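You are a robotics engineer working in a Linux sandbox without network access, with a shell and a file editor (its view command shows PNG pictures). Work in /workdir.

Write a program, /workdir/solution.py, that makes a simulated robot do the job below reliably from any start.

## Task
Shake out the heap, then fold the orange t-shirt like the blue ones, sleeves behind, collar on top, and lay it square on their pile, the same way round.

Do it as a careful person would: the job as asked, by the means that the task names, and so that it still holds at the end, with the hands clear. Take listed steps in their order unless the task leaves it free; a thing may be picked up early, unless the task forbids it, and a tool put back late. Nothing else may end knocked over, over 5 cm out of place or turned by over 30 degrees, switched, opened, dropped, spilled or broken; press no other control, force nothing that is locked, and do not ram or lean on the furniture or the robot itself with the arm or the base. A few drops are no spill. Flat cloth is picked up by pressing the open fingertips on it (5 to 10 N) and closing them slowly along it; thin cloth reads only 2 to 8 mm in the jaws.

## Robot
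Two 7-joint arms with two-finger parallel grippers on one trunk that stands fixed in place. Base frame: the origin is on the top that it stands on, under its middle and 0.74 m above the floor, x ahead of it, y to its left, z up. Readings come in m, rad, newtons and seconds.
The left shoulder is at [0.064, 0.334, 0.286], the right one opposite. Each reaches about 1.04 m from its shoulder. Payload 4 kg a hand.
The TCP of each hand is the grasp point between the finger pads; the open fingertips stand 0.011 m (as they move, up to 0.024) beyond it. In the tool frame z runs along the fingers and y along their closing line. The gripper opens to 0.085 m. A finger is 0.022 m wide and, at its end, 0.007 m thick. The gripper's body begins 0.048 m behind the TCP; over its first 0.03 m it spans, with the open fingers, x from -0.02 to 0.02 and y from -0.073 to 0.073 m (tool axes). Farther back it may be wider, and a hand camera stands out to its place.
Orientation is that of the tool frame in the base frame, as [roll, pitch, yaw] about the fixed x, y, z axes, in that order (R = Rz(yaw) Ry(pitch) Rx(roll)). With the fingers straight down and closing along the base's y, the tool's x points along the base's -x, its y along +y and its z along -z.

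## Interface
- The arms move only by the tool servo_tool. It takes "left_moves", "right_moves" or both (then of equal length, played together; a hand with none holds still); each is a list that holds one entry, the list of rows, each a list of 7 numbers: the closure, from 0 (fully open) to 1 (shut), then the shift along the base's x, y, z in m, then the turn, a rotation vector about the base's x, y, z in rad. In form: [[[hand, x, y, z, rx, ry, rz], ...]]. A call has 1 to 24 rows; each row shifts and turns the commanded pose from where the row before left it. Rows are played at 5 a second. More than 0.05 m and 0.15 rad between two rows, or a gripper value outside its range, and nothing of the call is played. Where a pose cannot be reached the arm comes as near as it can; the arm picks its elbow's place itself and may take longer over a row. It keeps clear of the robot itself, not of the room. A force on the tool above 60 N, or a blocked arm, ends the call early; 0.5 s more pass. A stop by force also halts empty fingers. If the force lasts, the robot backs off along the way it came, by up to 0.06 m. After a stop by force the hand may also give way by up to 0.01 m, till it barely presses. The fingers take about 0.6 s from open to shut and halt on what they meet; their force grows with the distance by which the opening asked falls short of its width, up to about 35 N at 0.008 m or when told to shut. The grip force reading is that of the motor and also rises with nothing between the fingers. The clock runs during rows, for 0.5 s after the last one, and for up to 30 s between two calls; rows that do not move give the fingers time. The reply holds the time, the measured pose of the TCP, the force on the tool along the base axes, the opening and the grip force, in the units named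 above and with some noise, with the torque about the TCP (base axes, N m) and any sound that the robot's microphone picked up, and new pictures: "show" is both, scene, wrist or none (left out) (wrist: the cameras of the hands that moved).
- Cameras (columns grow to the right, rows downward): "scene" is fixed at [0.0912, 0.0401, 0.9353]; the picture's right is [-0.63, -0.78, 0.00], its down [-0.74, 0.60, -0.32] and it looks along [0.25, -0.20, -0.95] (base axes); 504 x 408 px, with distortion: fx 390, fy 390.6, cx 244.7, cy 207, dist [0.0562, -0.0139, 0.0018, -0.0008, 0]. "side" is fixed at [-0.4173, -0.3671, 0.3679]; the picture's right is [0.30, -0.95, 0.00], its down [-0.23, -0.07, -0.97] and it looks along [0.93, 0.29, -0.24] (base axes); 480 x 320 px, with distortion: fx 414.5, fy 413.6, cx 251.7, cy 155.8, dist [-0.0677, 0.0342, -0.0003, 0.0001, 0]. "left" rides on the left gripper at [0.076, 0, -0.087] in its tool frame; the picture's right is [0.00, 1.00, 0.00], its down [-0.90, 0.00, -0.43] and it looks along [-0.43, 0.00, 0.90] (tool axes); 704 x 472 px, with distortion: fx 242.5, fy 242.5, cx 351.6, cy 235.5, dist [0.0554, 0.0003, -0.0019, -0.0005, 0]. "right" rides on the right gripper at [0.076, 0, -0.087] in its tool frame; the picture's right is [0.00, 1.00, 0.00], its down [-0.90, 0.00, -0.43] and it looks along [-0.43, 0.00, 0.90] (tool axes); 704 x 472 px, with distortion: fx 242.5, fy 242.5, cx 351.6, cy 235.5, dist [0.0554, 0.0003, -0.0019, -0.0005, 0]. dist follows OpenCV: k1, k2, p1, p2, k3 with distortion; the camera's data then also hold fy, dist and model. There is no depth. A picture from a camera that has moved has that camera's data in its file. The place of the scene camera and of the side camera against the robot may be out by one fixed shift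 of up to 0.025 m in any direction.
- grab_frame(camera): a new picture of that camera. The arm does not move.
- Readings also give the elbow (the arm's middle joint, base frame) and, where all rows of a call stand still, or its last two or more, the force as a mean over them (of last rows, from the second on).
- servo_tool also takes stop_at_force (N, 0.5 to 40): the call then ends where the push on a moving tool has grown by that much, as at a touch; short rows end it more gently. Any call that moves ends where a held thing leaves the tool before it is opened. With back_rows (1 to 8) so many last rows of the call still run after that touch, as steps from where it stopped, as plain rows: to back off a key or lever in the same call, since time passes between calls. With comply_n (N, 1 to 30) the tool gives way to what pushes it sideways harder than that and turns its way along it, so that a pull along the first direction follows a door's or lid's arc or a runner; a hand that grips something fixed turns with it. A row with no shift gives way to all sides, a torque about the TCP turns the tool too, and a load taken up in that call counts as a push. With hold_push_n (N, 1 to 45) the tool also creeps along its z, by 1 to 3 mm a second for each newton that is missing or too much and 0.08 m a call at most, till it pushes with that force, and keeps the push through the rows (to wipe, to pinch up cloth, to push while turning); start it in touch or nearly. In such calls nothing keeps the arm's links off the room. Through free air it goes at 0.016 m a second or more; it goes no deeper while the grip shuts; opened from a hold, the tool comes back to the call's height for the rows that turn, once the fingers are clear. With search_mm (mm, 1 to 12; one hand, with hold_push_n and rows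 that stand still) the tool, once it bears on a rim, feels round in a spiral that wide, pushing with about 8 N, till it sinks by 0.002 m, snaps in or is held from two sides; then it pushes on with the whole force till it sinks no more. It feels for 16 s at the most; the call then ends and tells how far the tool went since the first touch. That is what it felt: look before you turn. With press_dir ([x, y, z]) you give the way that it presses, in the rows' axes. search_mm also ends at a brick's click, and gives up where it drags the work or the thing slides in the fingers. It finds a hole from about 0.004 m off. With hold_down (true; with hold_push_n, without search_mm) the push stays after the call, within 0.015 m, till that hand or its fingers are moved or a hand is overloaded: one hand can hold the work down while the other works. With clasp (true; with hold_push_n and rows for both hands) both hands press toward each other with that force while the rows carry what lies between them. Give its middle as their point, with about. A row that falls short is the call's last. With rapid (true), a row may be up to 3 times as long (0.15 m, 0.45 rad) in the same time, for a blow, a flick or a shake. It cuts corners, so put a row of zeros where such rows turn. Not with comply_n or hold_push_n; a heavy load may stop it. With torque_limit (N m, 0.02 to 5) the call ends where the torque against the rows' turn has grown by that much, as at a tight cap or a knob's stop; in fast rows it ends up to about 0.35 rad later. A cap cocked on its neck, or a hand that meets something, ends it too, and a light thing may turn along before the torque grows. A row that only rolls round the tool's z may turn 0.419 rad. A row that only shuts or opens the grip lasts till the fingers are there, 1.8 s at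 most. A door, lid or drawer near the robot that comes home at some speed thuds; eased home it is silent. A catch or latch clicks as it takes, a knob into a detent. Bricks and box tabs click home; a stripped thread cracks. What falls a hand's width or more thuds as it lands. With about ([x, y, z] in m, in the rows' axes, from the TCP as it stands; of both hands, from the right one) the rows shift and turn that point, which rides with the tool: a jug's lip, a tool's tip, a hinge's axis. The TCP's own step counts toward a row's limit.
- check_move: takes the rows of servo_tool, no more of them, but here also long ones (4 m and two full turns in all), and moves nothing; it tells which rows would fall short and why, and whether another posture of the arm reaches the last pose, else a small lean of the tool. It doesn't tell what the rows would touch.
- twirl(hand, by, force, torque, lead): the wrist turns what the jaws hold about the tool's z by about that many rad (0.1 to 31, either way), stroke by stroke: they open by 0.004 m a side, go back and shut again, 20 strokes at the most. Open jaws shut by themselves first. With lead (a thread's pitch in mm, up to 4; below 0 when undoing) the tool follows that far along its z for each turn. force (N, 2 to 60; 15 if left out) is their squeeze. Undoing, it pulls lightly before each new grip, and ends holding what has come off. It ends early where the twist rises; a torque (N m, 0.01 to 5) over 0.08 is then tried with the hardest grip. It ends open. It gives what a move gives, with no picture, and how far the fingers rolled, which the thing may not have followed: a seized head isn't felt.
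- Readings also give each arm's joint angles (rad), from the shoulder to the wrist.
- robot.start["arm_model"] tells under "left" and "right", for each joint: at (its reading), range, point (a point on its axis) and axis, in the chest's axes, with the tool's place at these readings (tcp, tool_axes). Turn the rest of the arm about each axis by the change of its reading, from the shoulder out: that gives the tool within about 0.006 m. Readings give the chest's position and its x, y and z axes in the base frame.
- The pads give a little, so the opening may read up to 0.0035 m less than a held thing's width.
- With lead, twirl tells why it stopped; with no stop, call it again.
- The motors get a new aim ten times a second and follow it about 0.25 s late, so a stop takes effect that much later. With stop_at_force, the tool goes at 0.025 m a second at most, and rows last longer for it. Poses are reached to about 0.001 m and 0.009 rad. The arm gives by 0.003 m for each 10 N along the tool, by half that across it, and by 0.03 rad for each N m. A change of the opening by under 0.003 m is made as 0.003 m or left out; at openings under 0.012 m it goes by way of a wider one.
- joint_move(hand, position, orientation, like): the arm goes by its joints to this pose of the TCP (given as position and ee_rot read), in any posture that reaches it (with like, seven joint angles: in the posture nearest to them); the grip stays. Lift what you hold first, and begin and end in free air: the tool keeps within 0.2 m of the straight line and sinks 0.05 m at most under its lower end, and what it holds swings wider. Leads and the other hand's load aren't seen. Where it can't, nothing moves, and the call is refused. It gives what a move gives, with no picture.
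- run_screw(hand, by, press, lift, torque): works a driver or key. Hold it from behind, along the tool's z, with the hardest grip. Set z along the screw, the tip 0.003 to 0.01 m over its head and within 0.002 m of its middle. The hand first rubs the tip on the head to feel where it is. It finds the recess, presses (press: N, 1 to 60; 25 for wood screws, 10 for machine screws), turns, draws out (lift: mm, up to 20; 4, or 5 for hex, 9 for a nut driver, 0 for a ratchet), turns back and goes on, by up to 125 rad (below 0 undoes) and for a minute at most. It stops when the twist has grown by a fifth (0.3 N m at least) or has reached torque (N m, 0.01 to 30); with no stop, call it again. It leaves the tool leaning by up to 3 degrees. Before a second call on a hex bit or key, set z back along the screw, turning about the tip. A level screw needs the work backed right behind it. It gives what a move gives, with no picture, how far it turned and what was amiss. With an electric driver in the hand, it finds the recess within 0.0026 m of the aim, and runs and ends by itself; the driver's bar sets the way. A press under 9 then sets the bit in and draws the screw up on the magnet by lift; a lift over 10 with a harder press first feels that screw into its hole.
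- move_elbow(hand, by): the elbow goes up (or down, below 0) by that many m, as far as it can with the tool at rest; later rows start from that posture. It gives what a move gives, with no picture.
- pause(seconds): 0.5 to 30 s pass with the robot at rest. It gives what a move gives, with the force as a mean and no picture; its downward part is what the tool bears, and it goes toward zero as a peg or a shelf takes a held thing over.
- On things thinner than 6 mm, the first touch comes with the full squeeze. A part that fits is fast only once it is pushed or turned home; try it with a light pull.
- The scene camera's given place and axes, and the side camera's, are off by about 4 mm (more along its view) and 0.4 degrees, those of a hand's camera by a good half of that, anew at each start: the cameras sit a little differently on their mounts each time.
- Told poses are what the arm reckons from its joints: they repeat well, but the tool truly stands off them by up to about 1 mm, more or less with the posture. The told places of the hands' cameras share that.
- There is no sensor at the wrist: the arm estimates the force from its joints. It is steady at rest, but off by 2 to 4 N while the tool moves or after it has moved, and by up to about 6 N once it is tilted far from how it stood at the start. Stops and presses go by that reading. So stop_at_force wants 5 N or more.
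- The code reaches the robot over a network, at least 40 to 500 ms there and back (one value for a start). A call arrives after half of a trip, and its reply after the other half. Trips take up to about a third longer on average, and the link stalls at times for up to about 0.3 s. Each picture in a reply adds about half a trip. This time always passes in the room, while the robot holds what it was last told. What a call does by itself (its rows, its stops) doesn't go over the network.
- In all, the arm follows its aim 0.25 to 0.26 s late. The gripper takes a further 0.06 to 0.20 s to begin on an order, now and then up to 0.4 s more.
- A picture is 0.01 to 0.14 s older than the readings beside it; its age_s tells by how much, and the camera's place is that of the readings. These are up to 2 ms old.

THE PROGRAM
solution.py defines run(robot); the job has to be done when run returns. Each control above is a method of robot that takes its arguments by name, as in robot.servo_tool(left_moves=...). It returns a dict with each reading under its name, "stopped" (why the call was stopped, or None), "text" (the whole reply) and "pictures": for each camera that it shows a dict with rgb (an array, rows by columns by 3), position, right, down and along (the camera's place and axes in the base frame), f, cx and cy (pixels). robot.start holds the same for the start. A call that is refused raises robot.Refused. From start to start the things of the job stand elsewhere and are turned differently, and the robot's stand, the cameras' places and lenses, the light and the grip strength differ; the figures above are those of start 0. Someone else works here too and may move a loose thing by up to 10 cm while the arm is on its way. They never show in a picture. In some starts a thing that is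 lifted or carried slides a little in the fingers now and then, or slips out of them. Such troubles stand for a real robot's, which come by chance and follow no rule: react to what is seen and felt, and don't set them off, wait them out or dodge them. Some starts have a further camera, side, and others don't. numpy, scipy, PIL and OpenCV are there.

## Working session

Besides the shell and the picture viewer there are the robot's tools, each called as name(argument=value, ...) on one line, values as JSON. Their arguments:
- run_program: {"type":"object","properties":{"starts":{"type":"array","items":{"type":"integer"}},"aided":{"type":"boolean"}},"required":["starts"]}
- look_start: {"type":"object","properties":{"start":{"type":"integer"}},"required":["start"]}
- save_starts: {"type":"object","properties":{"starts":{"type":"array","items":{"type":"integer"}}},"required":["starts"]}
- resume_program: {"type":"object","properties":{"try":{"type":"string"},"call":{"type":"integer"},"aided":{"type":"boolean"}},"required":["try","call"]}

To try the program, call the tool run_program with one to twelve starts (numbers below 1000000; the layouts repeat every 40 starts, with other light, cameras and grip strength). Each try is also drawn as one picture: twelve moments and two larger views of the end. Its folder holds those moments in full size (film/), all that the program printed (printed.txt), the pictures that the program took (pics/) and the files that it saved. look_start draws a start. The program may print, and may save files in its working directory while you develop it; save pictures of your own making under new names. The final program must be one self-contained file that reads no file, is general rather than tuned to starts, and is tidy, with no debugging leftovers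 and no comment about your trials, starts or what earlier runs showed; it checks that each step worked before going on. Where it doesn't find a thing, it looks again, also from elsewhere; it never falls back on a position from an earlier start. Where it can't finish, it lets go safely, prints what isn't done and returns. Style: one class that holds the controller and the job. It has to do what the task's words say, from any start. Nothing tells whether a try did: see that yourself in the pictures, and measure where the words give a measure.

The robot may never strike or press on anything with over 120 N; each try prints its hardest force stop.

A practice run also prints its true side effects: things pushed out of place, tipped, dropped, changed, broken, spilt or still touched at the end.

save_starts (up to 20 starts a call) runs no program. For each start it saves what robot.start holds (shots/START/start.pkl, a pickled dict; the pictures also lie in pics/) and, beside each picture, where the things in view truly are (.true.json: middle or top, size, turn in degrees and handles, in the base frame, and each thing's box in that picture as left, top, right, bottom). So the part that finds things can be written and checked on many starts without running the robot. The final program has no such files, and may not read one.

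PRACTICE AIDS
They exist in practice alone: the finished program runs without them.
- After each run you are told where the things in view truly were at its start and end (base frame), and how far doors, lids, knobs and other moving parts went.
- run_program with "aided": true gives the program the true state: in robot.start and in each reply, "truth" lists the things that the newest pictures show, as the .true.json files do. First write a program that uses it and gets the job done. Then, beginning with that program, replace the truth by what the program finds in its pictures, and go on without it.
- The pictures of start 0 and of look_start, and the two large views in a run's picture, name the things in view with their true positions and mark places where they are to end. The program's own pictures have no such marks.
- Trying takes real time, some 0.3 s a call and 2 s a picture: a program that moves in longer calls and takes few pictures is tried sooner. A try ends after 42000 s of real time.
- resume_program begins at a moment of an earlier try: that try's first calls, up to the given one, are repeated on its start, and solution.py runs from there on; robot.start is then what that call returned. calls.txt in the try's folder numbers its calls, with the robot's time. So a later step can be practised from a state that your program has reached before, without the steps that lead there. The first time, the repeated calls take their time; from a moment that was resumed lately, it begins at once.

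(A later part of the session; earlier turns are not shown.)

```bash
cd /workdir; cat dev/p/4_plan.py dev/p/5_hand.py
```

```text
    # Planning

    def footing(self, points):
        """A penalty for fingertips at the table's edge, at the pile's edge or by the stand."""
        from_pile = self.pile_distance(points)
        return (excess(0.008 - lookup(self.edge_distance, points), 0.005)
                + excess(np.minimum(0.02 - from_pile, from_pile + 0.018), 0.002)
                + excess(0.07 - lookup(UPRIGHT_DISTANCE, points), 0.005))

    def clutter(self, points):
        """A penalty for cloth that would not lie on free table, a slight one if only just."""
        gaps = np.array([lookup(self.edge_distance, points), points[..., 0] + 0.04,
                         np.maximum(self.pile_distance(points), -0.05),
                         1.5 * (lookup(UPRIGHT_DISTANCE, points) - 0.058)])
        return (excess(0.018 - gaps, 0.012) + excess(0.11 - gaps, 0.09)).sum(0)

    @staticmethod
    def sweep(spot, grasps):
        """From the point of a pinch to the middle of the open jaws."""
        across = left_of(towards(grasps[..., YAW]))
        outward = np.sign(across @ towards(spot.out))[..., None] * across
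        return outward * spot.at_edge * spot.gap / 2

    def grasps(self, hand, spot):
        """Poses in which a hand can end a pinch, the best few either way round, and costs."""
        turn, tilt, shift, flip = np.array(list(itertools.product(
            np.linspace(-1, 1, 7) * (0.39 if spot.at_edge else 0.9), np.linspace(-0.48, 0.48, 9),
            np.arange(0, spot.leeway + 0.001, 0.013), (0, np.pi)))).T
        arm = heading(spot.point - SHOULDER[hand][XY])
        yaw = arm + wrap(spot.out + spot.at_edge * np.pi / 2 + turn + flip - arm)
        points = spot.point - shift[:, None] * towards(spot.out)
        lean = towards(yaw) * tilt[:, None]
        z = self.ground(points) + 0.0255 * np.cos(tilt) + 0.008 * abs(tilt) - 0.0012 * spot.at_edge
        poses = moved(np.zeros((len(yaw), 7)), points + 0.022 * lean, z, yaw, lean)
        middle, jaw = points + self.sweep(spot, poses), left_of(towards(yaw)) * spot.gap / 2
        costs = (self.strain(hand, poses) + 12 * tilt ** 2 + (shift / 0.012) ** 2
                 + (15 if spot.at_edge else 3) * turn ** 2
                 + self.footing(middle + jaw) + self.footing(middle - jaw)
                 + 200 * (self.ground(middle + jaw) != self.ground(middle - jaw)))
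        best = [np.argsort(np.where(flip == way, costs, np.inf))[:16] for way in (0, np.pi)]
        return [(poses[chosen], costs[chosen]) for chosen in best]

    def grasp_choices(self, spots):
        """The best grasps of the hands on their spots, for each way round of the hands."""
        options = [self.grasps(hand, spots[hand]) if hand in spots
                   else [(self.parked(hand)[None], np.zeros(1))] for hand in HANDS]
        for (left, left_costs), (right, right_costs) in itertools.product(*options):
            costs = left_costs[:, None] + right_costs + self.crowding(left, right)
            first, second = np.unravel_index(costs.argmin(), costs.shape)
            yield costs.min(), {"left": left[first], "right": right[second]}

    def plan(self, spots, choices, ways):
        """Choose hands and grasps for spots, and the best of some choices of what follows.

        `choices(hands)` lists costs and choices; `ways(spots, grasps, choice)` gives the
        hands' ways for one of them.
        """
        options = []
        for hands in itertools.permutations(HANDS, len(spots)):
            taken = dict(zip(hands, spots))
            options += [(cost + extra, taken, grasps, choice)
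                        for cost, grasps in self.grasp_choices(taken)
                        for extra, choice in choices(hands)]
        best = Plan(IMPOSSIBLE, None, None, None)
        for cost, taken, grasps, choice in sorted(options, key=lambda option: option[0])[:40]:
            if cost < best.cost - 0.5:
                cost += self.route(ways(taken, grasps, choice), grasps)[0]
                if cost < best.cost:
                    best = Plan(cost, taken, grasps, choice)
        return best

    def rate_lays(self, hold, hands):
        """Lays all over the table with rough costs: of the room, of later pinches, of the lay."""
        ends = GRID[::8, ::8][(self.edge_distance[::8, ::8] > 0.02) & (GRID[::8, ::8, 0] > 0.04)]
        index, angle, sides = (part.ravel() for part in np.meshgrid(
            np.arange(len(ends)), np.radians(np.arange(0, 360, 7.5)), np.arange(len(hold.sides))))
        side, room = np.array(hold.sides, float)[sides].T
        end, drag = ends[index], towards(angle)

        def at(x, y):
            return place(end, drag, np.c_[x * side, np.full(len(side), y)])

        def reach(level, places):
            cost = sum(lookup(self.ease[hand][level], places[hand]) for hand in places)
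            if level == 0:
                cost += sum(np.minimum(self.footing(point), 30) for point in places.values())
            return cost + (tangle(places["left"], places["right"]) if len(places) == 2 else 0)

        clutter = self.clutter(GRID)
        for half, front, rear, weight in hold.boxes:
            for x, y in itertools.product(np.linspace(-half, half, int(half / 0.025) + 2),
                                          np.linspace(front, rear, int((front - rear) / 0.05) + 2)):
                room += weight * lookup(clutter, at(x, y))
            keep = room < room.min() + 60
            end, drag, side, room = end[keep], drag[keep], side[keep], room[keep]
        for upright in UPRIGHTS:
            x, y = local(end, drag, upright).T
            clearance = np.max([abs(x) - hold.span / 2 - 0.01, y - 0.065, -y - hold.drop], 0)
            room += excess(-clearance, 0.006)
        later = sum(np.min([reach(0, dict(zip(order, (at(*pair.first), at(*pair.second)))))
                            for order in ORDERS[:2 - pair.handed]], 0) for pair in hold.pairs)
        effort = sum(reach(level, {hand: at(x * hold.span, -back)
                                   for hand, x in zip(hands, (-0.5, 0.5))}) / 2
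                     for level, back in ((2, hold.drop + 0.02), (1, hold.drop / 2), (0, 0)))
        return Lay(end, drag, side), room, later, effort

    def later_cost(self, hold, lay):
        """The cost of the pinches that follow a lay, if the shirt lands a little askew."""
        total = 0
        for drag in towards(heading(lay.drag) + np.array([-0.06, 0.06])):
            if hold == BY_THE_HEM:
                flat = Flat(lay.end + 0.02 * drag, -drag, 1)
                total += sum(min(50, cost) for cost in self.fold_costs(place(*flat[:2], RIM), flat))
                continue
            for pair in hold.pairs:
                points = np.array(pair[:2])
                outs = [pair.out] * 2 if pair.out else points - points.mean(0)
                points, outs = (place(0, drag, np.multiply(part, (lay.side, 1)))
                                for part in (points, outs))
                spots = [Spot(lay.end + point, heading(out), bool(pair.out), 0.045)
                         for point, out in zip(points, outs)]
                total += min(50, *(cost for order in ORDERS[:2 - pair.handed]
                                   for cost, _ in self.grasp_choices(dict(zip(order, spots)))))
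        return total / 2

    def lay_places(self, hold, hands):
        """The best few lays with their costs, the first hand holding the first point."""
        if (hold, hands) not in self.places:
            lays, room, later, effort = self.rate_lays(hold, hands)

            def unlike(index):
                return (norm(lays.end - lays.end[index], axis=1) + abs(lays.side - lays.side[index])
                        + 0.2 * norm(lays.drag - lays.drag[index], axis=1))

            rough, exact = room + later + effort, np.full(len(room), np.inf)
            for count in range(30):
                best = rough.argmin()
                if rough[best] > exact.min() + 12 - count:
                    break
                exact[best] = room[best] + effort[best] + self.later_cost(
                    hold, Lay(*(part[best] for part in lays)))
                rough[unlike(best) < 0.025 + 0.03 * (exact[best] < rough[best] + 6)] = np.inf
            self.places[hold, hands] = [
                (exact[index] - effort[index], Lay(*(part[index] for part in lays)))
                for index in np.argsort(exact)[:7] if np.isfinite(exact[index])]
        return self.places[hold, hands]

    @staticmethod
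    def hang_poses(spots, grasps, lay, span, splay, path):
        """Poses along a lay, whose path lists the distance back, the height and the pitch.

        The hands turn so that what they hold points outward, and ahead by `splay`; without
        it they turn with the line between them. A wrist near its stop gives up some of that.
        """
        back, z, pitch = np.array(path).T
        give = np.inf if len(spots) == 1 else 0.15 if splay is None else 0.8
        ways = {}
        for hand, x in zip(spots, (-lay.side, lay.side)):
            grasp = grasps[hand]
            points = place(lay.end, lay.drag, np.c_[np.full(len(back), x * span / 2), -back])
            if len(spots) == 2:
                line = SIDE[hand] * (grasp[XY] - grasps[OTHER[hand]][XY])
                turn = bearing(-x * SIDE[hand] * left_of(lay.drag)) - bearing(line)
            else:
                turn = np.diff(heading(np.array([grasp[XY], lay.end]) - SHOULDER[hand][XY]))[0]
            if splay is not None:
                out = heading(lay.drag) - x * (np.pi / 2 - splay)
                turn += np.clip(wrap(out - spots[hand].out - turn), -1.2, 1.2)
            arm = heading(points - SHOULDER[hand][XY])
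            yaw = grasp[YAW] + turn
            yaw += np.clip(np.clip(yaw - arm, 0.35 - YAW_RANGE, YAW_RANGE - 0.35) + arm - yaw,
                           -give, give)
            ways[hand] = moved(np.zeros((len(back), 7)), points, z, yaw, pitch[:, None] * lay.drag)
        return ways

    @staticmethod
    def carry(starts, goals):
        """Ways that lift what the hands hold and turn it about its middle to new poses."""
        shares, rises = np.array([(0, 0.1, 0.3, 0.55, 0.8, 1), (0.12, 0.5, 0.85, 1, 1, 1)])
        middles = np.array([np.mean([poses[hand][XY] for hand in goals], 0)
                            for poses in (starts, goals)])
        ways = {}
        for hand, goal in goals.items():
            start = starts[hand]
            arms = SIDE[hand] * (np.array([start[XY], goal[XY]]) - middles)
            arms = (np.interp(shares, (0, 1), norm(arms, axis=1))[:, None]
                    * towards(np.interp(shares, (0, 1), bearing(arms))))
            ways[hand] = moved(start + shares[:, None] * (goal - start),
                               middles[0] + shares[:, None] * (middles[1] - middles[0])
                               + SIDE[hand] * arms, start[Z] + rises * (goal[Z] - start[Z]))
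        return ways

    # Handling the cloth

    def approach(self, goals):
        """Bring hands over their goals, squaring the arms while the hands are still apart."""
        poses = {hand: self.parked(hand) for hand in HANDS}
        for hand, goal in goals.items():
            aside = (0, 0.05 * SIDE[hand] * (len(goals) - 1))
            poses[hand] = moved(goal, goal[XY] + aside, 0.19)
        self.travel(poses, fixed_end=False)
        for hand in goals:
            self.square_arm(hand)
        self.move({hand: [moved(goal, z=goal[Z] + 0.1)] for hand, goal in goals.items()})

    def touch_down(self, goals):
        """Lower open hands to their goals, or till they bear on something."""
        goals = dict(goals)
        while goals and self.play({hand: [goal] for hand, goal in goals.items()},
                                  step=0.02, stop_at_force=12):
            del goals[max(goals, key=lambda hand: self.reading[hand + "_force"][2])]

    def pinch(self, cloth, plan):
        """Press the open fingertips on the cloth and close them along it."""
        if plan.spots is None:
            raise Setback("the shirt lies out of reach")
        spots, grasps = dict(plan.spots), dict(plan.grasps)
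        for attempt in range(3):
            starts = {}
            for hand, spot in spots.items():
                grasp = grasps[hand]
                rise = (fingertip(spot.gap) + 0.002 - 0.0255) * np.cos(norm(grasp[LEAN]))
                starts[hand] = moved(grasp, grasp[XY] + self.sweep(spot, grasp), grasp[Z] + rise,
                                     gap=spot.gap)
            if attempt == 0:
                self.approach(starts)
                if not all(self.still_there(cloth, hand, spots[hand].point) for hand in spots):
                    if area(self.look(cloth.outline).mask ^ cloth.mask) > 0.25 * area(cloth.mask):
                        self.last = None
                        raise Setback("the shirt has been moved")
                    self.approach(starts)
            self.move({hand: [moved(start, z=start[Z] + 0.045)] for hand, start in starts.items()})
            self.last = None
            self.touch_down(starts)
            self.move({hand: self.closing(starts[hand], grasps[hand], self.at[hand][Z])
                       for hand in spots})
            spots = {hand: spot._replace(gap=spot.gap + 0.012)
                     for hand, spot in spots.items() if not self.holds(hand)}
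            if not spots:
                return
            self.move({hand: [moved(self.at[hand], z=self.at[hand][Z] + rise, gap=spot.gap)
                              for rise in (0.01, 0.02, 0.045)] for hand, spot in spots.items()})
            for hand, spot in spots.items():
                grasps[hand] = moved(grasps[hand], grasps[hand][XY] - 0.01 * towards(spot.out))
        raise Setback("the fingers found no cloth")

    @staticmethod
    def closing(start, grasp, z):
        """The way of a pinch. The hand rises as the closing fingers grow longer.

        It sways a little, because rows that only work the grip last much longer.
        """
        shares = np.array([0.2, 0.4, 0.6, 0.8, 1, 1, 1])
        way = start + shares[:, None] * (grasp - start)
        way[:5, XY] += 0.0008 * np.outer((-1, 1, -1, 1, -1), towards(grasp[YAW]))
        return moved(way, z=z + np.sqrt(shares) * (grasp[Z] - start[Z]))

    def release(self, aways, gap=0.036, loosen=0.0):
        """Open hands a little and draw them off the cloth, each by its own way.

        As they rise they close in by `loosen`, in case the hem lies taut round a finger of each.
        """
        steps = ((0.1, 0, 0.0015, 1 / 3), (0.2, 0, 0.003, 2 / 3), (0.3, 0, 0.0045, 1),
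                 (0.5, 0, 0.01, 1), (0.75, 0, 0.017, 1), (1, 0.3, 0.035, 1), (1, 1, 0.06, 1),
                 (1, 1, 0.1, 1))
        middle = np.mean([self.at[hand][XY] for hand in aways], 0)
        ways = {}
        for hand, away in aways.items():
            here = self.at[hand]
            inward = loosen * unit(middle - here[XY])
            ways[hand] = [moved(here, here[XY] + off * away + closer * inward, here[Z] + rise,
                                gap=opening * gap) for off, closer, rise, opening in steps]
        self.play(self.route(ways)[1])

    def smooth_out(self, hands, stroke):
        """Open hands and stroke out the creases that they have pinched."""
        steps = ((0, 0.001, 0.011), (0.02, 0.002, 0.022), (0.04, 0.002, 0.022),
                 (0.33, 0.002, 0.022), (0.66, 0.002, 0.022), (1, 0.004, 0.022),
                 (1.2, 0.02, 0.03), (1.3, 0.06, 0.04), (1.3, 0.1, 0.04))
        self.play(self.route({
            hand: [moved(self.at[hand], self.at[hand][XY] + share * stroke, self.at[hand][Z] + rise,
                         gap=gap) for share, rise, gap in steps] for hand in hands})[1])

    def follow(self, ways, step=0.047):
        """Take what the hands hold along their ways, and over the pile where they cross it."""
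        ways = subdivided(self.at, self.route(ways)[1], step, 0.14)
        for way in ways.values():
            distance = self.pile_distance(way[:, XY])
            floor = np.interp(distance, (0.03, 0.065), (PILE_HEIGHT + 0.032, 0))
            way[:, Z] = np.maximum(way[:, Z], floor)
        self.move(ways)

    def stretch(self, limit):
        """Part the hands till the cloth between them is just taut. Returns their distance."""
        while True:
            line = self.at["left"][XY] - self.at["right"][XY]
            forces = np.subtract(self.reading["right_force"], self.reading["left_force"])
            slack = 3.5 - forces[XY] @ unit(line) / 2
            widen = min(0.012 if slack > 0 else slack / 600, limit - norm(line))
            if abs(widen) > 0.003:
                self.move({hand: [moved(here, here[XY] + SIDE[hand] * unit(line) * widen / 2)]
                           for hand, here in self.at.items()})
            if widen < 0.012:
                return norm(self.at["left"][XY] - self.at["right"][XY])

    def shake(self, hands):
        z = self.at[hands[0]][Z]
        top = np.clip(0.5, z, z + 0.05)
        self.move({hand: [moved(self.at[hand], z=height)
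                          for height in (top, top - 0.11, top, top - 0.11, z)] for hand in hands},
                  step=0.13)

    @staticmethod
    def drag_path(drop):
        return [(drop + 0.02, drop + 0.08, 0), (drop - 0.08, drop - 0.03, 0),
                (drop / 2 - 0.02, drop / 2 + 0.015, 0.1), (0.04, 0.06, 0.3), (0, 0.032, 0.3)]

    def plan_lay(self, hold, spots):
        def ways(spots, grasps, lay):
            down = self.hang_poses(spots, grasps, lay, hold.span, hold.splay,
                                   self.drag_path(hold.drop))
            up = self.carry(grasps, {hand: way[0] for hand, way in down.items()})
            return {hand: np.vstack([up[hand][1::2], down[hand][1:]]) for hand in spots}

        def choices(hands):
            return [(cost + 6 * sum(laid.lay is lay for laid in self.lays), lay)
                    for cost, lay in self.lay_places(hold, hands)]

        return self.plan(spots, choices, ways)

    def lay(self, cloth, hold, plan):
        """Pick the shirt up, shake it out and drag it down. Returns it as it then lies."""
        self.lays.append(Laid(hold, plan.choice))
        self.missed += [spot.point for spot in plan.spots.values()]
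        self.pinch(cloth, plan)
        self.missed.clear()
        hands, lay, path = list(plan.spots), plan.choice, self.drag_path(hold.drop)
        span = min(norm(self.at[hands[0]][XY] - self.at[hands[-1]][XY]), hold.span)
        hung = self.hang_poses(plan.spots, plan.grasps, lay, span, hold.splay, path)
        self.follow(self.carry(self.at, {hand: way[0] for hand, way in hung.items()}))
        self.raise_elbows()
        if len(hands) == 2:
            span = self.stretch(hold.span)
        self.shake(hands)
        down = self.hang_poses(plan.spots, plan.grasps, lay, span, hold.splay, path[1:])
        inward = {hand: 0.005 * unit(lay.end - way[-1, XY]) for hand, way in down.items()}
        for hand in hands:
            down[hand][-1, XY] += inward[hand]
        self.follow(down)
        self.release({hand: 0.014 * lay.drag + 1.5 * inward[hand] for hand in hands},
                     loosen=0.02 * (span > 0.2))
        self.last = self.lays[-1]
        return self.look(place(lay.end, lay.drag, [
            (x, y) for x in (-hold.span / 2, hold.span / 2) for y in (0.02, -hold.drop)]))

    def let_go(self, lay_out=True):
        """Bring down whatever the hands still hold, and open them."""
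        hands = [hand for hand in HANDS if self.holds(hand)]
        empty = [hand for hand in HANDS if hand not in hands]
        if empty:
            self.play({hand: [moved(self.at[hand], z=self.at[hand][Z] + rise, gap=0.05)
                              for rise in (0.01, 0.02, 0.05)] for hand in empty})
        if hands:
            if lay_out and len(hands) == 1 and self.at[hands[0]][Z] > 0.09:
                self.attempt(self.drag_down, hands[0])
            places = np.array([self.at[hand][XY] for hand in hands])
            z = 0.04 + PILE_HEIGHT * (self.pile_distance(places).min() < 0.04)
            self.play(self.route({hand: [moved(self.at[hand], z=z, lean=(0, 0))]
                                  for hand in hands})[1])
            self.release(dict.fromkeys(hands, np.zeros(2)), gap=0.06)

    def drag_down(self, hand):
        """Lay the shirt that hangs from one hand out on free table."""
        self.travel({OTHER[hand]: self.parked(OTHER[hand])})
        lay = self.lay_places(BY_ONE_TIP, (hand,))[0][1]
        way = self.hang_poses({hand: None}, self.at, lay, 0, None,
                              self.drag_path(BY_ONE_TIP.drop))[hand]
        self.follow({hand: np.vstack([self.carry(self.at, {hand: way[0]})[hand], way[1:]])})
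        self.centre = lay.end - 0.2 * lay.drag
```

```bash
cd /workdir; cat dev/p/2_motion.py; cat dev/cr.py dev/c1.py dev/c2.py
```

```text
class ShirtFolder:
    """Drives both arms through the job."""

    def __init__(self, robot):
        self.robot = robot
        self.reading = robot.start
        self.at = {hand: self.measured(hand) for hand in HANDS}
        self.tint = {}
        self.edge_distance = np.zeros(GRID.shape[:2])
        self.ease = None
        self.pile = None
        self.places = {}
        self.shapes = self.folded_shapes()
        self.centre = None
        self.lays = []
        self.last = None
        self.missed = []
        self.setbacks = 0
        self.random = np.random.default_rng(0)

    # The model of the arms

    @staticmethod
    def limbs(hand, poses):
        """The centres of the balls that cover an arm with its elbow up."""
        lean, yaw = poses[..., LEAN], poses[..., YAW]
        tilt = norm(lean, axis=-1, keepdims=True)
        up = np.concatenate([lean * np.sinc(tilt / np.pi), np.cos(tilt)], -1)
        out = np.stack([np.cos(yaw), np.sin(yaw), 0 * yaw], -1)
        out -= (out * up).sum(-1, keepdims=True) / (1 + up[..., 2:]) * (up + [0, 0, 1])
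        axes = np.stack([out, np.cross(up, out), up], -2)
        wrist = poses[..., XYZ] + HAND * up
        reach = norm(wrist - SHOULDER[hand], axis=-1, keepdims=True)
        ray = (wrist - SHOULDER[hand]) / reach
        along = np.minimum((UPPER_ARM ** 2 - FOREARM ** 2 + reach ** 2) / (2 * reach), UPPER_ARM)
        elbow = (SHOULDER[hand] + ray * along
                 + unit([0, 0, 1] - ray * ray[..., 2:]) * np.sqrt(UPPER_ARM ** 2 - along ** 2))
        arm = ([wrist + (elbow - wrist) * share for share in (0.25, 0.5, 0.75, 1)]
               + [elbow + (SHOULDER[hand] - elbow) * share for share in (0.2, 0.4, 0.6, 0.8)])
        return np.concatenate([poses[..., None, XYZ] + HAND_BALLS[:, :3] @ axes,
                               np.stack(arm, -2)], -2)

    def strain(self, hand, poses):
        """How near each pose brings an arm to its limits, the stand or the room around."""
        balls = self.limbs(hand, poses)
        tip, wrist, elbow = balls[:, 0], balls[:, 7], balls[:, -5]
        reach = norm(wrist - SHOULDER[hand], axis=1)
        bend = np.arccos(np.clip((unit(wrist - elbow) * unit(tip - wrist)).sum(1), -1, 1))
        arm = wrist[:, XY] - SHOULDER[hand][XY]
        forearm = (wrist - elbow)[:, XY] - poses[:, LEAN] * (wrist - elbow)[:, Z, None]
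        twist = poses[:, YAW] - heading(arm) - wrap(heading(forearm) - heading(arm))
        gaps = (cdist(balls.reshape(-1, 3), STAND[:, :3]).reshape(len(poses), -1, len(STAND))
                - ARM_RADII[:, None] - STAND[:, 3])
        own = (norm(balls[:, :4, None] - balls[:, None, IN_UPPER_ARM], axis=-1)
               - ARM_RADII[:4, None] - ARM_RADII[IN_UPPER_ARM])
        gap = np.min([gaps[:, IN_HAND].min((1, 2)), gaps[:, :, :len(POST)].min((1, 2)),
                      own.min((1, 2)), (balls[:, 3:, 2] - ARM_RADII[3:]).min(1)], 0)
        in_plan = balls[:, IN_HAND, XY]
        astray = ARM_RADII[IN_HAND] + np.minimum(
            -lookup(self.edge_distance, in_plan) - 0.035,
            norm(in_plan - SHOULDER[hand][XY], axis=-1) - 0.46)
        return (excess(0.265 - reach, 0.006) + excess(reach - 0.7, 0.008)
                + excess(bend - 1.9, 0.04) + excess(abs(twist) - YAW_RANGE, 0.1)
                + excess(0.17 - norm(arm, axis=1), 0.02) + excess(abs(heading(arm)) - 1.7, 0.1)
                + excess(0.028 - gap, 0.007) + excess(0.012 - gap, 0.0007)
                + excess(astray.max(1), 0.007))

    def crowding(self, left, right):
        """How near the arms come to each other, for each pair of their poses."""
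        distances = cdist(self.limbs("left", left).reshape(-1, 3),
                          self.limbs("right", right).reshape(-1, 3))
        gap = (distances.reshape(len(left), len(ARM_RADII), len(right), -1)
               - ARM_RADII[:, None, None] - ARM_RADII).min((1, 3))
        crossing = np.minimum(tangle(left[:, None, XY], right[:, XY]), 12)
        return excess(0.035 - gap, 0.008) + excess(0.012 - gap, 0.0007) + crossing

    def ease_map(self, hand):
        """The least strain of a hand over the table, coarsely, at three heights."""
        places = GRID[::10, ::10].reshape(-1, 2)
        outward = unit(places - SHOULDER[hand][XY])
        poses = np.zeros((len(places), 7))
        maps = []
        for z in (0.03, 0.22, 0.42):
            costs = [3 * tilt ** 2 + self.strain(hand, moved(
                poses, places, z, heading(outward) + turn, outward * tilt))
                for tilt in np.arange(-0.8, 0.7, 0.16) for turn in (-1.5, 1.5)]
            coarse = np.minimum(np.min(costs, 0), 30).reshape(GRID[::10, ::10].shape[:2])
            maps.append(ndimage.map_coordinates(
                coarse, np.indices(GRID.shape[:2]) / 10, order=1, mode="nearest"))
        return maps

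    # Moving

    def measured(self, hand):
        place_now = np.array(self.reading[hand + "_position"], float)
        turn = Rotation.from_euler("xyz", self.reading[hand + "_ee_rot"])
        up = -turn.apply([0, 0, 1])
        lean = unit(up[XY]) * np.arccos(np.clip(up[Z], -1, 1))
        yaw = heading((Rotation.from_rotvec(np.r_[-left_of(lean), 0]) * turn).apply([1, 0, 0]))
        rough = (heading(place_now + HAND * up - SHOULDER[hand])
                 - SIDE[hand] * self.reading[hand + "_joint angles"][6])
        gap = 0.0 if self.reading[hand + "_grip_width"] < 0.012 else OPEN
        return pose(place_now[XY], place_now[Z], rough + wrap(yaw - rough), lean, gap)

    def holds(self, hand):
        return self.at[hand][GAP] == 0 and self.reading[hand + "_grip_width"] > HELD

    def route(self, ways, start=None, fixed_end=False):
        """Lean the hands along their ways so that the arms reach and keep clear.

        The leans given in the ways are wishes. Returns the cost and the new ways.
        """
        start = start or self.at
        ways = subdivided(start, ways, 0.14, 0.8)
        count = len(next(iter(ways.values())))
        options, costs = {}, {}
        for hand in HANDS:
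            options[hand], costs[hand] = [start[hand][None]], [np.zeros(1)]
            for index in range(count):
                wish = ways[hand][index] if hand in ways else start[hand]
                if hand not in ways or (fixed_end and index == count - 1):
                    poses = wish[None]
                else:
                    poses = moved(np.tile(wish, (len(LEANS), 1)), lean=LEANS + wish[LEAN])
                cost = self.strain(hand, poses) + 3 * ((poses - wish) ** 2).sum(1)
                best = np.argsort(cost)[:14]
                options[hand].append(poses[best])
                costs[hand].append(cost[best])
        total, links = np.zeros(1), []
        for index in range(1, count + 1):
            left, right = (8 * cdist(options[hand][index][:, LEAN],
                                     options[hand][index - 1][:, LEAN]) ** 2 for hand in HANDS)
            steps = left[:, None, :, None] + right[None, :, None, :]
            steps = steps.reshape(-1, len(total)) + total
            here = (self.crowding(options["left"][index], options["right"][index])
                    + costs["left"][index][:, None] + costs["right"][index])
            links.append(steps.argmin(1))
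            total = steps.min(1) + here.ravel()
        state, chosen = total.argmin(), {hand: [] for hand in HANDS}
        for index in range(count, 0, -1):
            for hand, pick in zip(HANDS, divmod(state, len(options["right"][index]))):
                chosen[hand].insert(0, options[hand][index][pick])
            state = links[index - 1][state]
        return total.min() / np.sqrt(count), {hand: np.array(chosen[hand]) for hand in ways}

    def play(self, ways, step=0.047, **options):
        """Move hands through lists of poses. Returns why they did not arrive, if so.

        A call ends at a row that falls short; the rest is played from where the hands are.
        """
        if step > 0.05:
            options["rapid"] = True
        patience, left_over = 5, True
        while left_over:
            ways = subdivided(self.at, ways, step, 0.42 if step > 0.05 else 0.14)
            moves = {}
            for hand, way in ways.items():
                part = np.vstack([self.at[hand], way[:24]])
                turns = (rotation(part[1:]) * rotation(part[:-1]).inv()).as_rotvec()
                rows = np.c_[np.clip(1 - part[1:, GAP] / OPEN, 0, 1),
                             np.diff(part[:, XYZ], axis=0), turns]
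                moves[hand + "_moves"] = [rows.tolist()]
            self.reading = self.robot.servo_tool(**moves, **options)
            short = re.search(r"out of reach.*?row (\d+)", self.reading["text"])
            done = int(short[1]) if short else len(rows)
            aims = {hand: way[done - 1] for hand, way in ways.items()}
            self.at.update(aims)
            self.take_stock(bool(short or self.reading["stopped"]))
            if self.reading["stopped"]:
                return self.reading["stopped"]
            ways = {hand: way[done:] for hand, way in ways.items()}
            left_over = len(next(iter(ways.values())))
            if short:
                patience -= 1
                miss = max(norm(self.at[hand][XYZ] - aims[hand][XYZ]) for hand in ways)
                if not patience or miss > (0.04 if left_over else 0.012):
                    return "an arm cannot go that way"
                self.raise_elbows()
        return None

    def take_stock(self, cut_short=False):
        """Adopt the measured poses, except where the commanded one is only loaded."""
        for hand, aim in self.at.items():
            now = self.measured(hand)
            loaded = aim[GAP] == 0 or aim[Z] < 0.075
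            if cut_short or not loaded or norm(now[XYZ] - aim[XYZ]) > 0.009:
                self.at[hand] = moved(now, gap=aim[GAP])

    def move(self, ways, **options):
        """Play ways that have to run to their end and must not lose what is held."""
        holding = [hand for hand in ways if self.holds(hand) and ways[hand][-1][GAP] == 0]
        stopped = self.play(ways, **options)
        if stopped:
            raise Setback(stopped)
        if not all(self.holds(hand) for hand in holding):
            raise Setback("the shirt slipped from the fingers")

    def arc(self, hand, goal, turning, tuck, height, leader):
        """A way round the shoulder, drawn in to `tuck`, after the leader's if there is one."""
        ends = np.array([self.at[hand], goal])
        arms = ends[:, XY] - SHOULDER[hand][XY]
        shares = np.linspace(0, 1, 7)
        if leader:
            shares = np.clip(np.linspace(0, 1.6, 10) - 0.6 * (hand != leader), 0, 1)
        radii = np.interp(shares, (0, 1), norm(arms, axis=1))
        radii -= np.maximum(radii - tuck, 0) * np.interp(shares, (0, 0.3, 0.7, 1), (0, 1, 1, 0))
        angles = np.interp(shares, (0, 1), heading(arms))
        way = ends[0] + shares[:, None] * (goal - ends[0])
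        places = SHOULDER[hand][XY] + radii[:, None] * towards(angles)
        yaws = angles + np.interp(shares, turning, ends[:, YAW] - heading(arms))
        way = moved(way, places, np.maximum(way[:, Z], height), yaws, gap=goal[GAP])
        return np.vstack([way, goal])

    def hazard(self, ways):
        """How near the arms come to each other on their ways if one lags a little."""
        ways = subdivided(self.at, ways, 0.045, 0.3)
        count = len(next(iter(ways.values())))
        left, right = (ways.get(hand, np.tile(self.at[hand], (count, 1))) for hand in HANDS)
        return np.tril(np.triu(self.crowding(left, right), -2), 2).max()

    def travel(self, goals, fixed_end=True):
        """Bring empty hands to poses by the least strained of some arcs, or by the next best."""
        arcs = list(itertools.product(((0, 1), (0, 0.4), (0.6, 1)), (1.0, 0.33), (0.17, 0.33),
                                      (None, *goals) if len(goals) == 2 else (None,)))
        for _ in range(3):
            self.raise_elbows()
            plans = []
            for arc in arcs:
                cost, ways = self.route({hand: self.arc(hand, goal, *arc)
                                         for hand, goal in goals.items()}, fixed_end=fixed_end)
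                plans.append((cost + self.hazard(ways) + 0.1 * len(plans), arc, ways))
                if min(plan[0] for plan in plans) < 2 + 0.5 * len(plans):
                    break
            _, arc, ways = min(plans, key=lambda plan: plan[0])
            stopped = self.play(ways, step=0.11)
            if not stopped:
                return
            arcs.remove(arc)
        raise Setback(stopped)

    def raise_elbows(self):
        """Undo the drift of the elbows from their upright planes, with the hands at rest.

        An upper arm that has rolled far would flip over, so it is unwound instead.
        """
        for hand in HANDS:
            if norm(self.limbs(hand, self.at[hand])[-5] - self.reading[hand + "_elbow"]) < 0.06:
                continue
            if abs(self.reading[hand + "_joint angles"][2]) < 1.2:
                try:
                    self.reading = self.robot.move_elbow(hand=hand, by=0.2)
                except self.robot.Refused:
                    continue
                self.take_stock()
            elif self.at[hand][Z] > 0.15 and not all(map(self.holds, HANDS)):
                self.square_arm(hand)

    def square_arm(self, hand):
        """Unwind the joints of an arm, in free air, to the posture that the model assumes."""
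        if abs(self.reading[hand + "_joint angles"][2]) < 0.3:
            return
        here = self.at[hand]
        balls = self.limbs(hand, here) - SHOULDER[hand]
        arm = heading(balls[7])
        here = moved(here, yaw=np.clip(here[YAW], arm - 2.8, arm + 2.8))
        upper, fore, tool = (np.arctan2(link[XY] @ towards(arm), link[Z]) for link in
                             (balls[-5], balls[7] - balls[-5], balls[0] - balls[7]))
        like = [-SIDE[hand] * arm, upper, 0, wrap(fore - upper), 0, wrap(tool - fore),
                SIDE[hand] * (arm - here[YAW])]
        try:
            self.reading = self.robot.joint_move(
                hand=hand, position=here[XYZ].tolist(), like=[float(q) for q in like],
                orientation=rotation(here).as_euler("xyz").tolist())
        except self.robot.Refused:
            return
        self.take_stock()

    @staticmethod
    def parked(hand):
        return pose((0.36, 0.5 * SIDE[hand]), 0.33)

"""cr.py run [starts]: rebuild the looks of a clean run from its pictures"""
import sys,glob,re,pickle,json,os; sys.path.insert(0,'/workdir/dev')
from core import *; from g2 import load
class R:
    class Refused(Exception): pass
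    def grab_frame(s,camera): return {'pictures':{camera:s.pic}}
def hand_pose(p):
    r,d,a=(np.array(p[k]) for k in('right','down','along')); x=-.9025*d-.4305*a; z=-.4305*d+.9025*a
    tcp=np.array(p['position'])-.076*x+.087*z; up=-unit(z); lean=unit(up[XY])*np.arccos(np.clip(up[Z],-1,1))
    return pose(tcp[XY],tcp[Z],heading(Rotation.from_rotvec(np.r_[-left_of(lean),0]).apply(x)),lean)
_s={}
def rebuild(d):
    r=R(); r.start=pickle.load(open('/workdir/shots/32/start.pkl','rb'))
    if _s: ShirtFolder.folded_shapes=lambda s:_s['s']
    F=ShirtFolder(r); _s['s']=F.shapes
    calls=[l.split() for l in open(d+'/calls.txt')]; G=[(int(c[0]),float(c[1])) for c in calls if c[3]=='grab_frame']
    fs=sorted([f for f in glob.glob(d+'/pics/*.png') if '/000_' not in f],key=lambda f:int(os.path.basename(f).split('_')[0])); assert len(fs)==len(G)
    P=[dict(n=n,t=t,raw=f,cam=f.split('_')[-1][:-4],z=json.load(open(f[:-4]+'.json'))['position'][2]) for (n,t),f in zip(G,fs)]
    def aim(e):
        r.pic=load(e['raw']); F.at={h:F.parked(h) for h in HANDS}
        if e['cam'] in HANDS: F.at[e['cam']]=e['pose']=hand_pose(r.pic)
    views=[]
    for e in P[:3]: aim(e); views.append(F.view(e['cam'],0.)); e['tag']='survey'
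    top=F.table_top(views); F.edge_distance=CELL*(ndimage.distance_transform_edt(top)-ndimage.distance_transform_edt(~top))
    o=d.replace('/runs/','/v/c'); os.makedirs(o,exist_ok=True); landed=False
    for i,e in enumerate(P):
        if i<3: continue
        aim(e); z=e['z']; pair=any(abs(k['n']-e['n'])==1 and k['cam']!=e['cam'] for k in P[i-1:i+2])
        near=lambda h:min(abs(z-h+k*.05) for k in range(4))
        if z<.165: e['tag']='over'
        elif z<.27: e['tag']='hover'
        elif pair: e['tag']='landed'; landed=True
        elif near(.48)<near(.55):
            e['tag']='pile'; v=F.view(e['cam'],PILE_HEIGHT-.006); b=F.blue_mask(v); it=iter([e['cam']])
            if area(b)>.003:
                F.hold_camera_over=lambda *a,**k:e['cam']; e['ok']=F.find_pile(GRID[b].mean(0))
        else:
            e['tag']='end' if landed else 'look'; v=F.view(e['cam'],PILE_HEIGHT+.012 if landed else None); landed=False
            m,s=F.shirt_mask(v); e['f']=f"{o}/{e['n']:03d}.png"; cv2.imwrite(e['f'],v.rgb[::-1,::-1,::-1])
            e['bits']={k:np.packbits(a) for k,a in dict(mask=m,star=s,seen=v.seen,table=v.table,orange=v.orange,blue=v.blue,white=v.white).items()}; e['warmth']=v.warmth.astype('f2')
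        e['pile']=F.pile; e['truth']=None
    pickle.dump((P,F.edge_distance.astype('f2')),open(o+'/P.pkl','wb'))
def restore(run,s):
    P,E=pickle.load(open(f'/workdir/v/c{run}_start{s}/P.pkl','rb')); r=R(); r.start=pickle.load(open('/workdir/shots/32/start.pkl','rb'))
    if _s: ShirtFolder.folded_shapes=lambda s:_s['s']
    F=ShirtFolder(r); _s['s']=F.shapes; F.edge_distance=E.astype(float); return F,P
def cl(F,e):
    b={k:np.unpackbits(a).reshape(GRID.shape[:2])>0 for k,a in e['bits'].items()}; m=b['mask']; F.pile=e['pile']; F.reading={**F.reading,'t':e['t']}
    v=View(np.ascontiguousarray(cv2.imread(e['f'])[::-1,::-1,::-1]),e['warmth'].astype(float),b['seen'],b['table'],b['orange'],b['blue'],b['white'])
    return Cloth(m,GRID[m],GRID[m&~ndimage.binary_erosion(m)],b['star'],v)
if __name__=='__main__':
    for s in sys.argv[2].split(','): rebuild(f'/workdir/runs/{sys.argv[1]}_start{s}')
"""all ends of a clean run"""
from cr import *; from tv import warp,label,out
T=[]
for d in sorted(glob.glob(f'/workdir/v/c{sys.argv[1]}_start*')):
    s=d[-4:]; F,P=restore(sys.argv[1],s)
    print(s,''.join({'survey':'S','over':'o','hover':'.','landed':'l','pile':'P','look':'L','end':'E'}[e['tag']] for e in P))
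    for e in P:
        if e['tag']!='end': continue
        c=cl(F,e); p=e['pile']; B=warp(e,p.centre,p.collar,(-.14,.14),(-.14,.15),1050,dots=False); ok=F.is_neat(c)
        w,h=p.size/2; cv2.rectangle(B,(int((.14-w)*1050),int((.15-h)*1050)),(int((.14+w)*1050),int((.15+h)*1050)),(255,255,255),1)
        T.append(label(B,f"{s} t{e['t']:.0f} {ok}"))
        print('   ',int(e['t']),ok,*[np.int_(1000*m) for m in F.margins(c)],'over',F.pile_distance(c.outline).max().round(3),'star',round(area(c.star),4),c.star.any() and local(p.centre,p.collar,GRID[c.star].mean(0)).round(3),p.size.round(3))
out(T,6)
"""c2.py run start [t0 t1]: all looks of a clean run, with the pinch places that followed"""
from cr import *; from tv import warp,label,out
T=[]
for spec in sys.argv[2].split(','):
  s,t0,t1=(spec.split(':')+['0','9999'])[:3] if ':' not in spec else spec.split(':')
  F,P=restore(sys.argv[1],s); K=430
  for i,e in enumerate(P):
    if 'f' not in e or not float(t0)<=e['t']<=float(t1): continue
    if i+1<len(P) and P[i+1]['tag']=='look' and e['tag']=='look' and P[i+1]['t']-e['t']<14: continue
    c=cl(F,e); o=np.array([.27,0.]) if e['pile'].centre[1]<.2 else np.array([.3,.1]); a=np.array([1.,0]); im=warp(e,o,a,(-.4,.4),(-.3,.33),K,dots=False)
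    for k in itertools.takewhile(lambda k:k['tag']=='hover',P[i+1:]):
        u=local(o,a,k['pose'][XY]); cv2.circle(im,(int((u[0]+.4)*K),int((.33-u[1])*K)),5,(0,0,255) if k['cam']=='left' else (255,0,0),2)
    T.append(label(im,f"{s} {e['t']:.0f} {area(c.mask):.3f}"))
out(T,5)
```

```bash
cd /workdir/dev; time python3 c2.py 016 6006
```

```text
real	0m2.039s
user	0m1.861s
sys	0m0.196s
```

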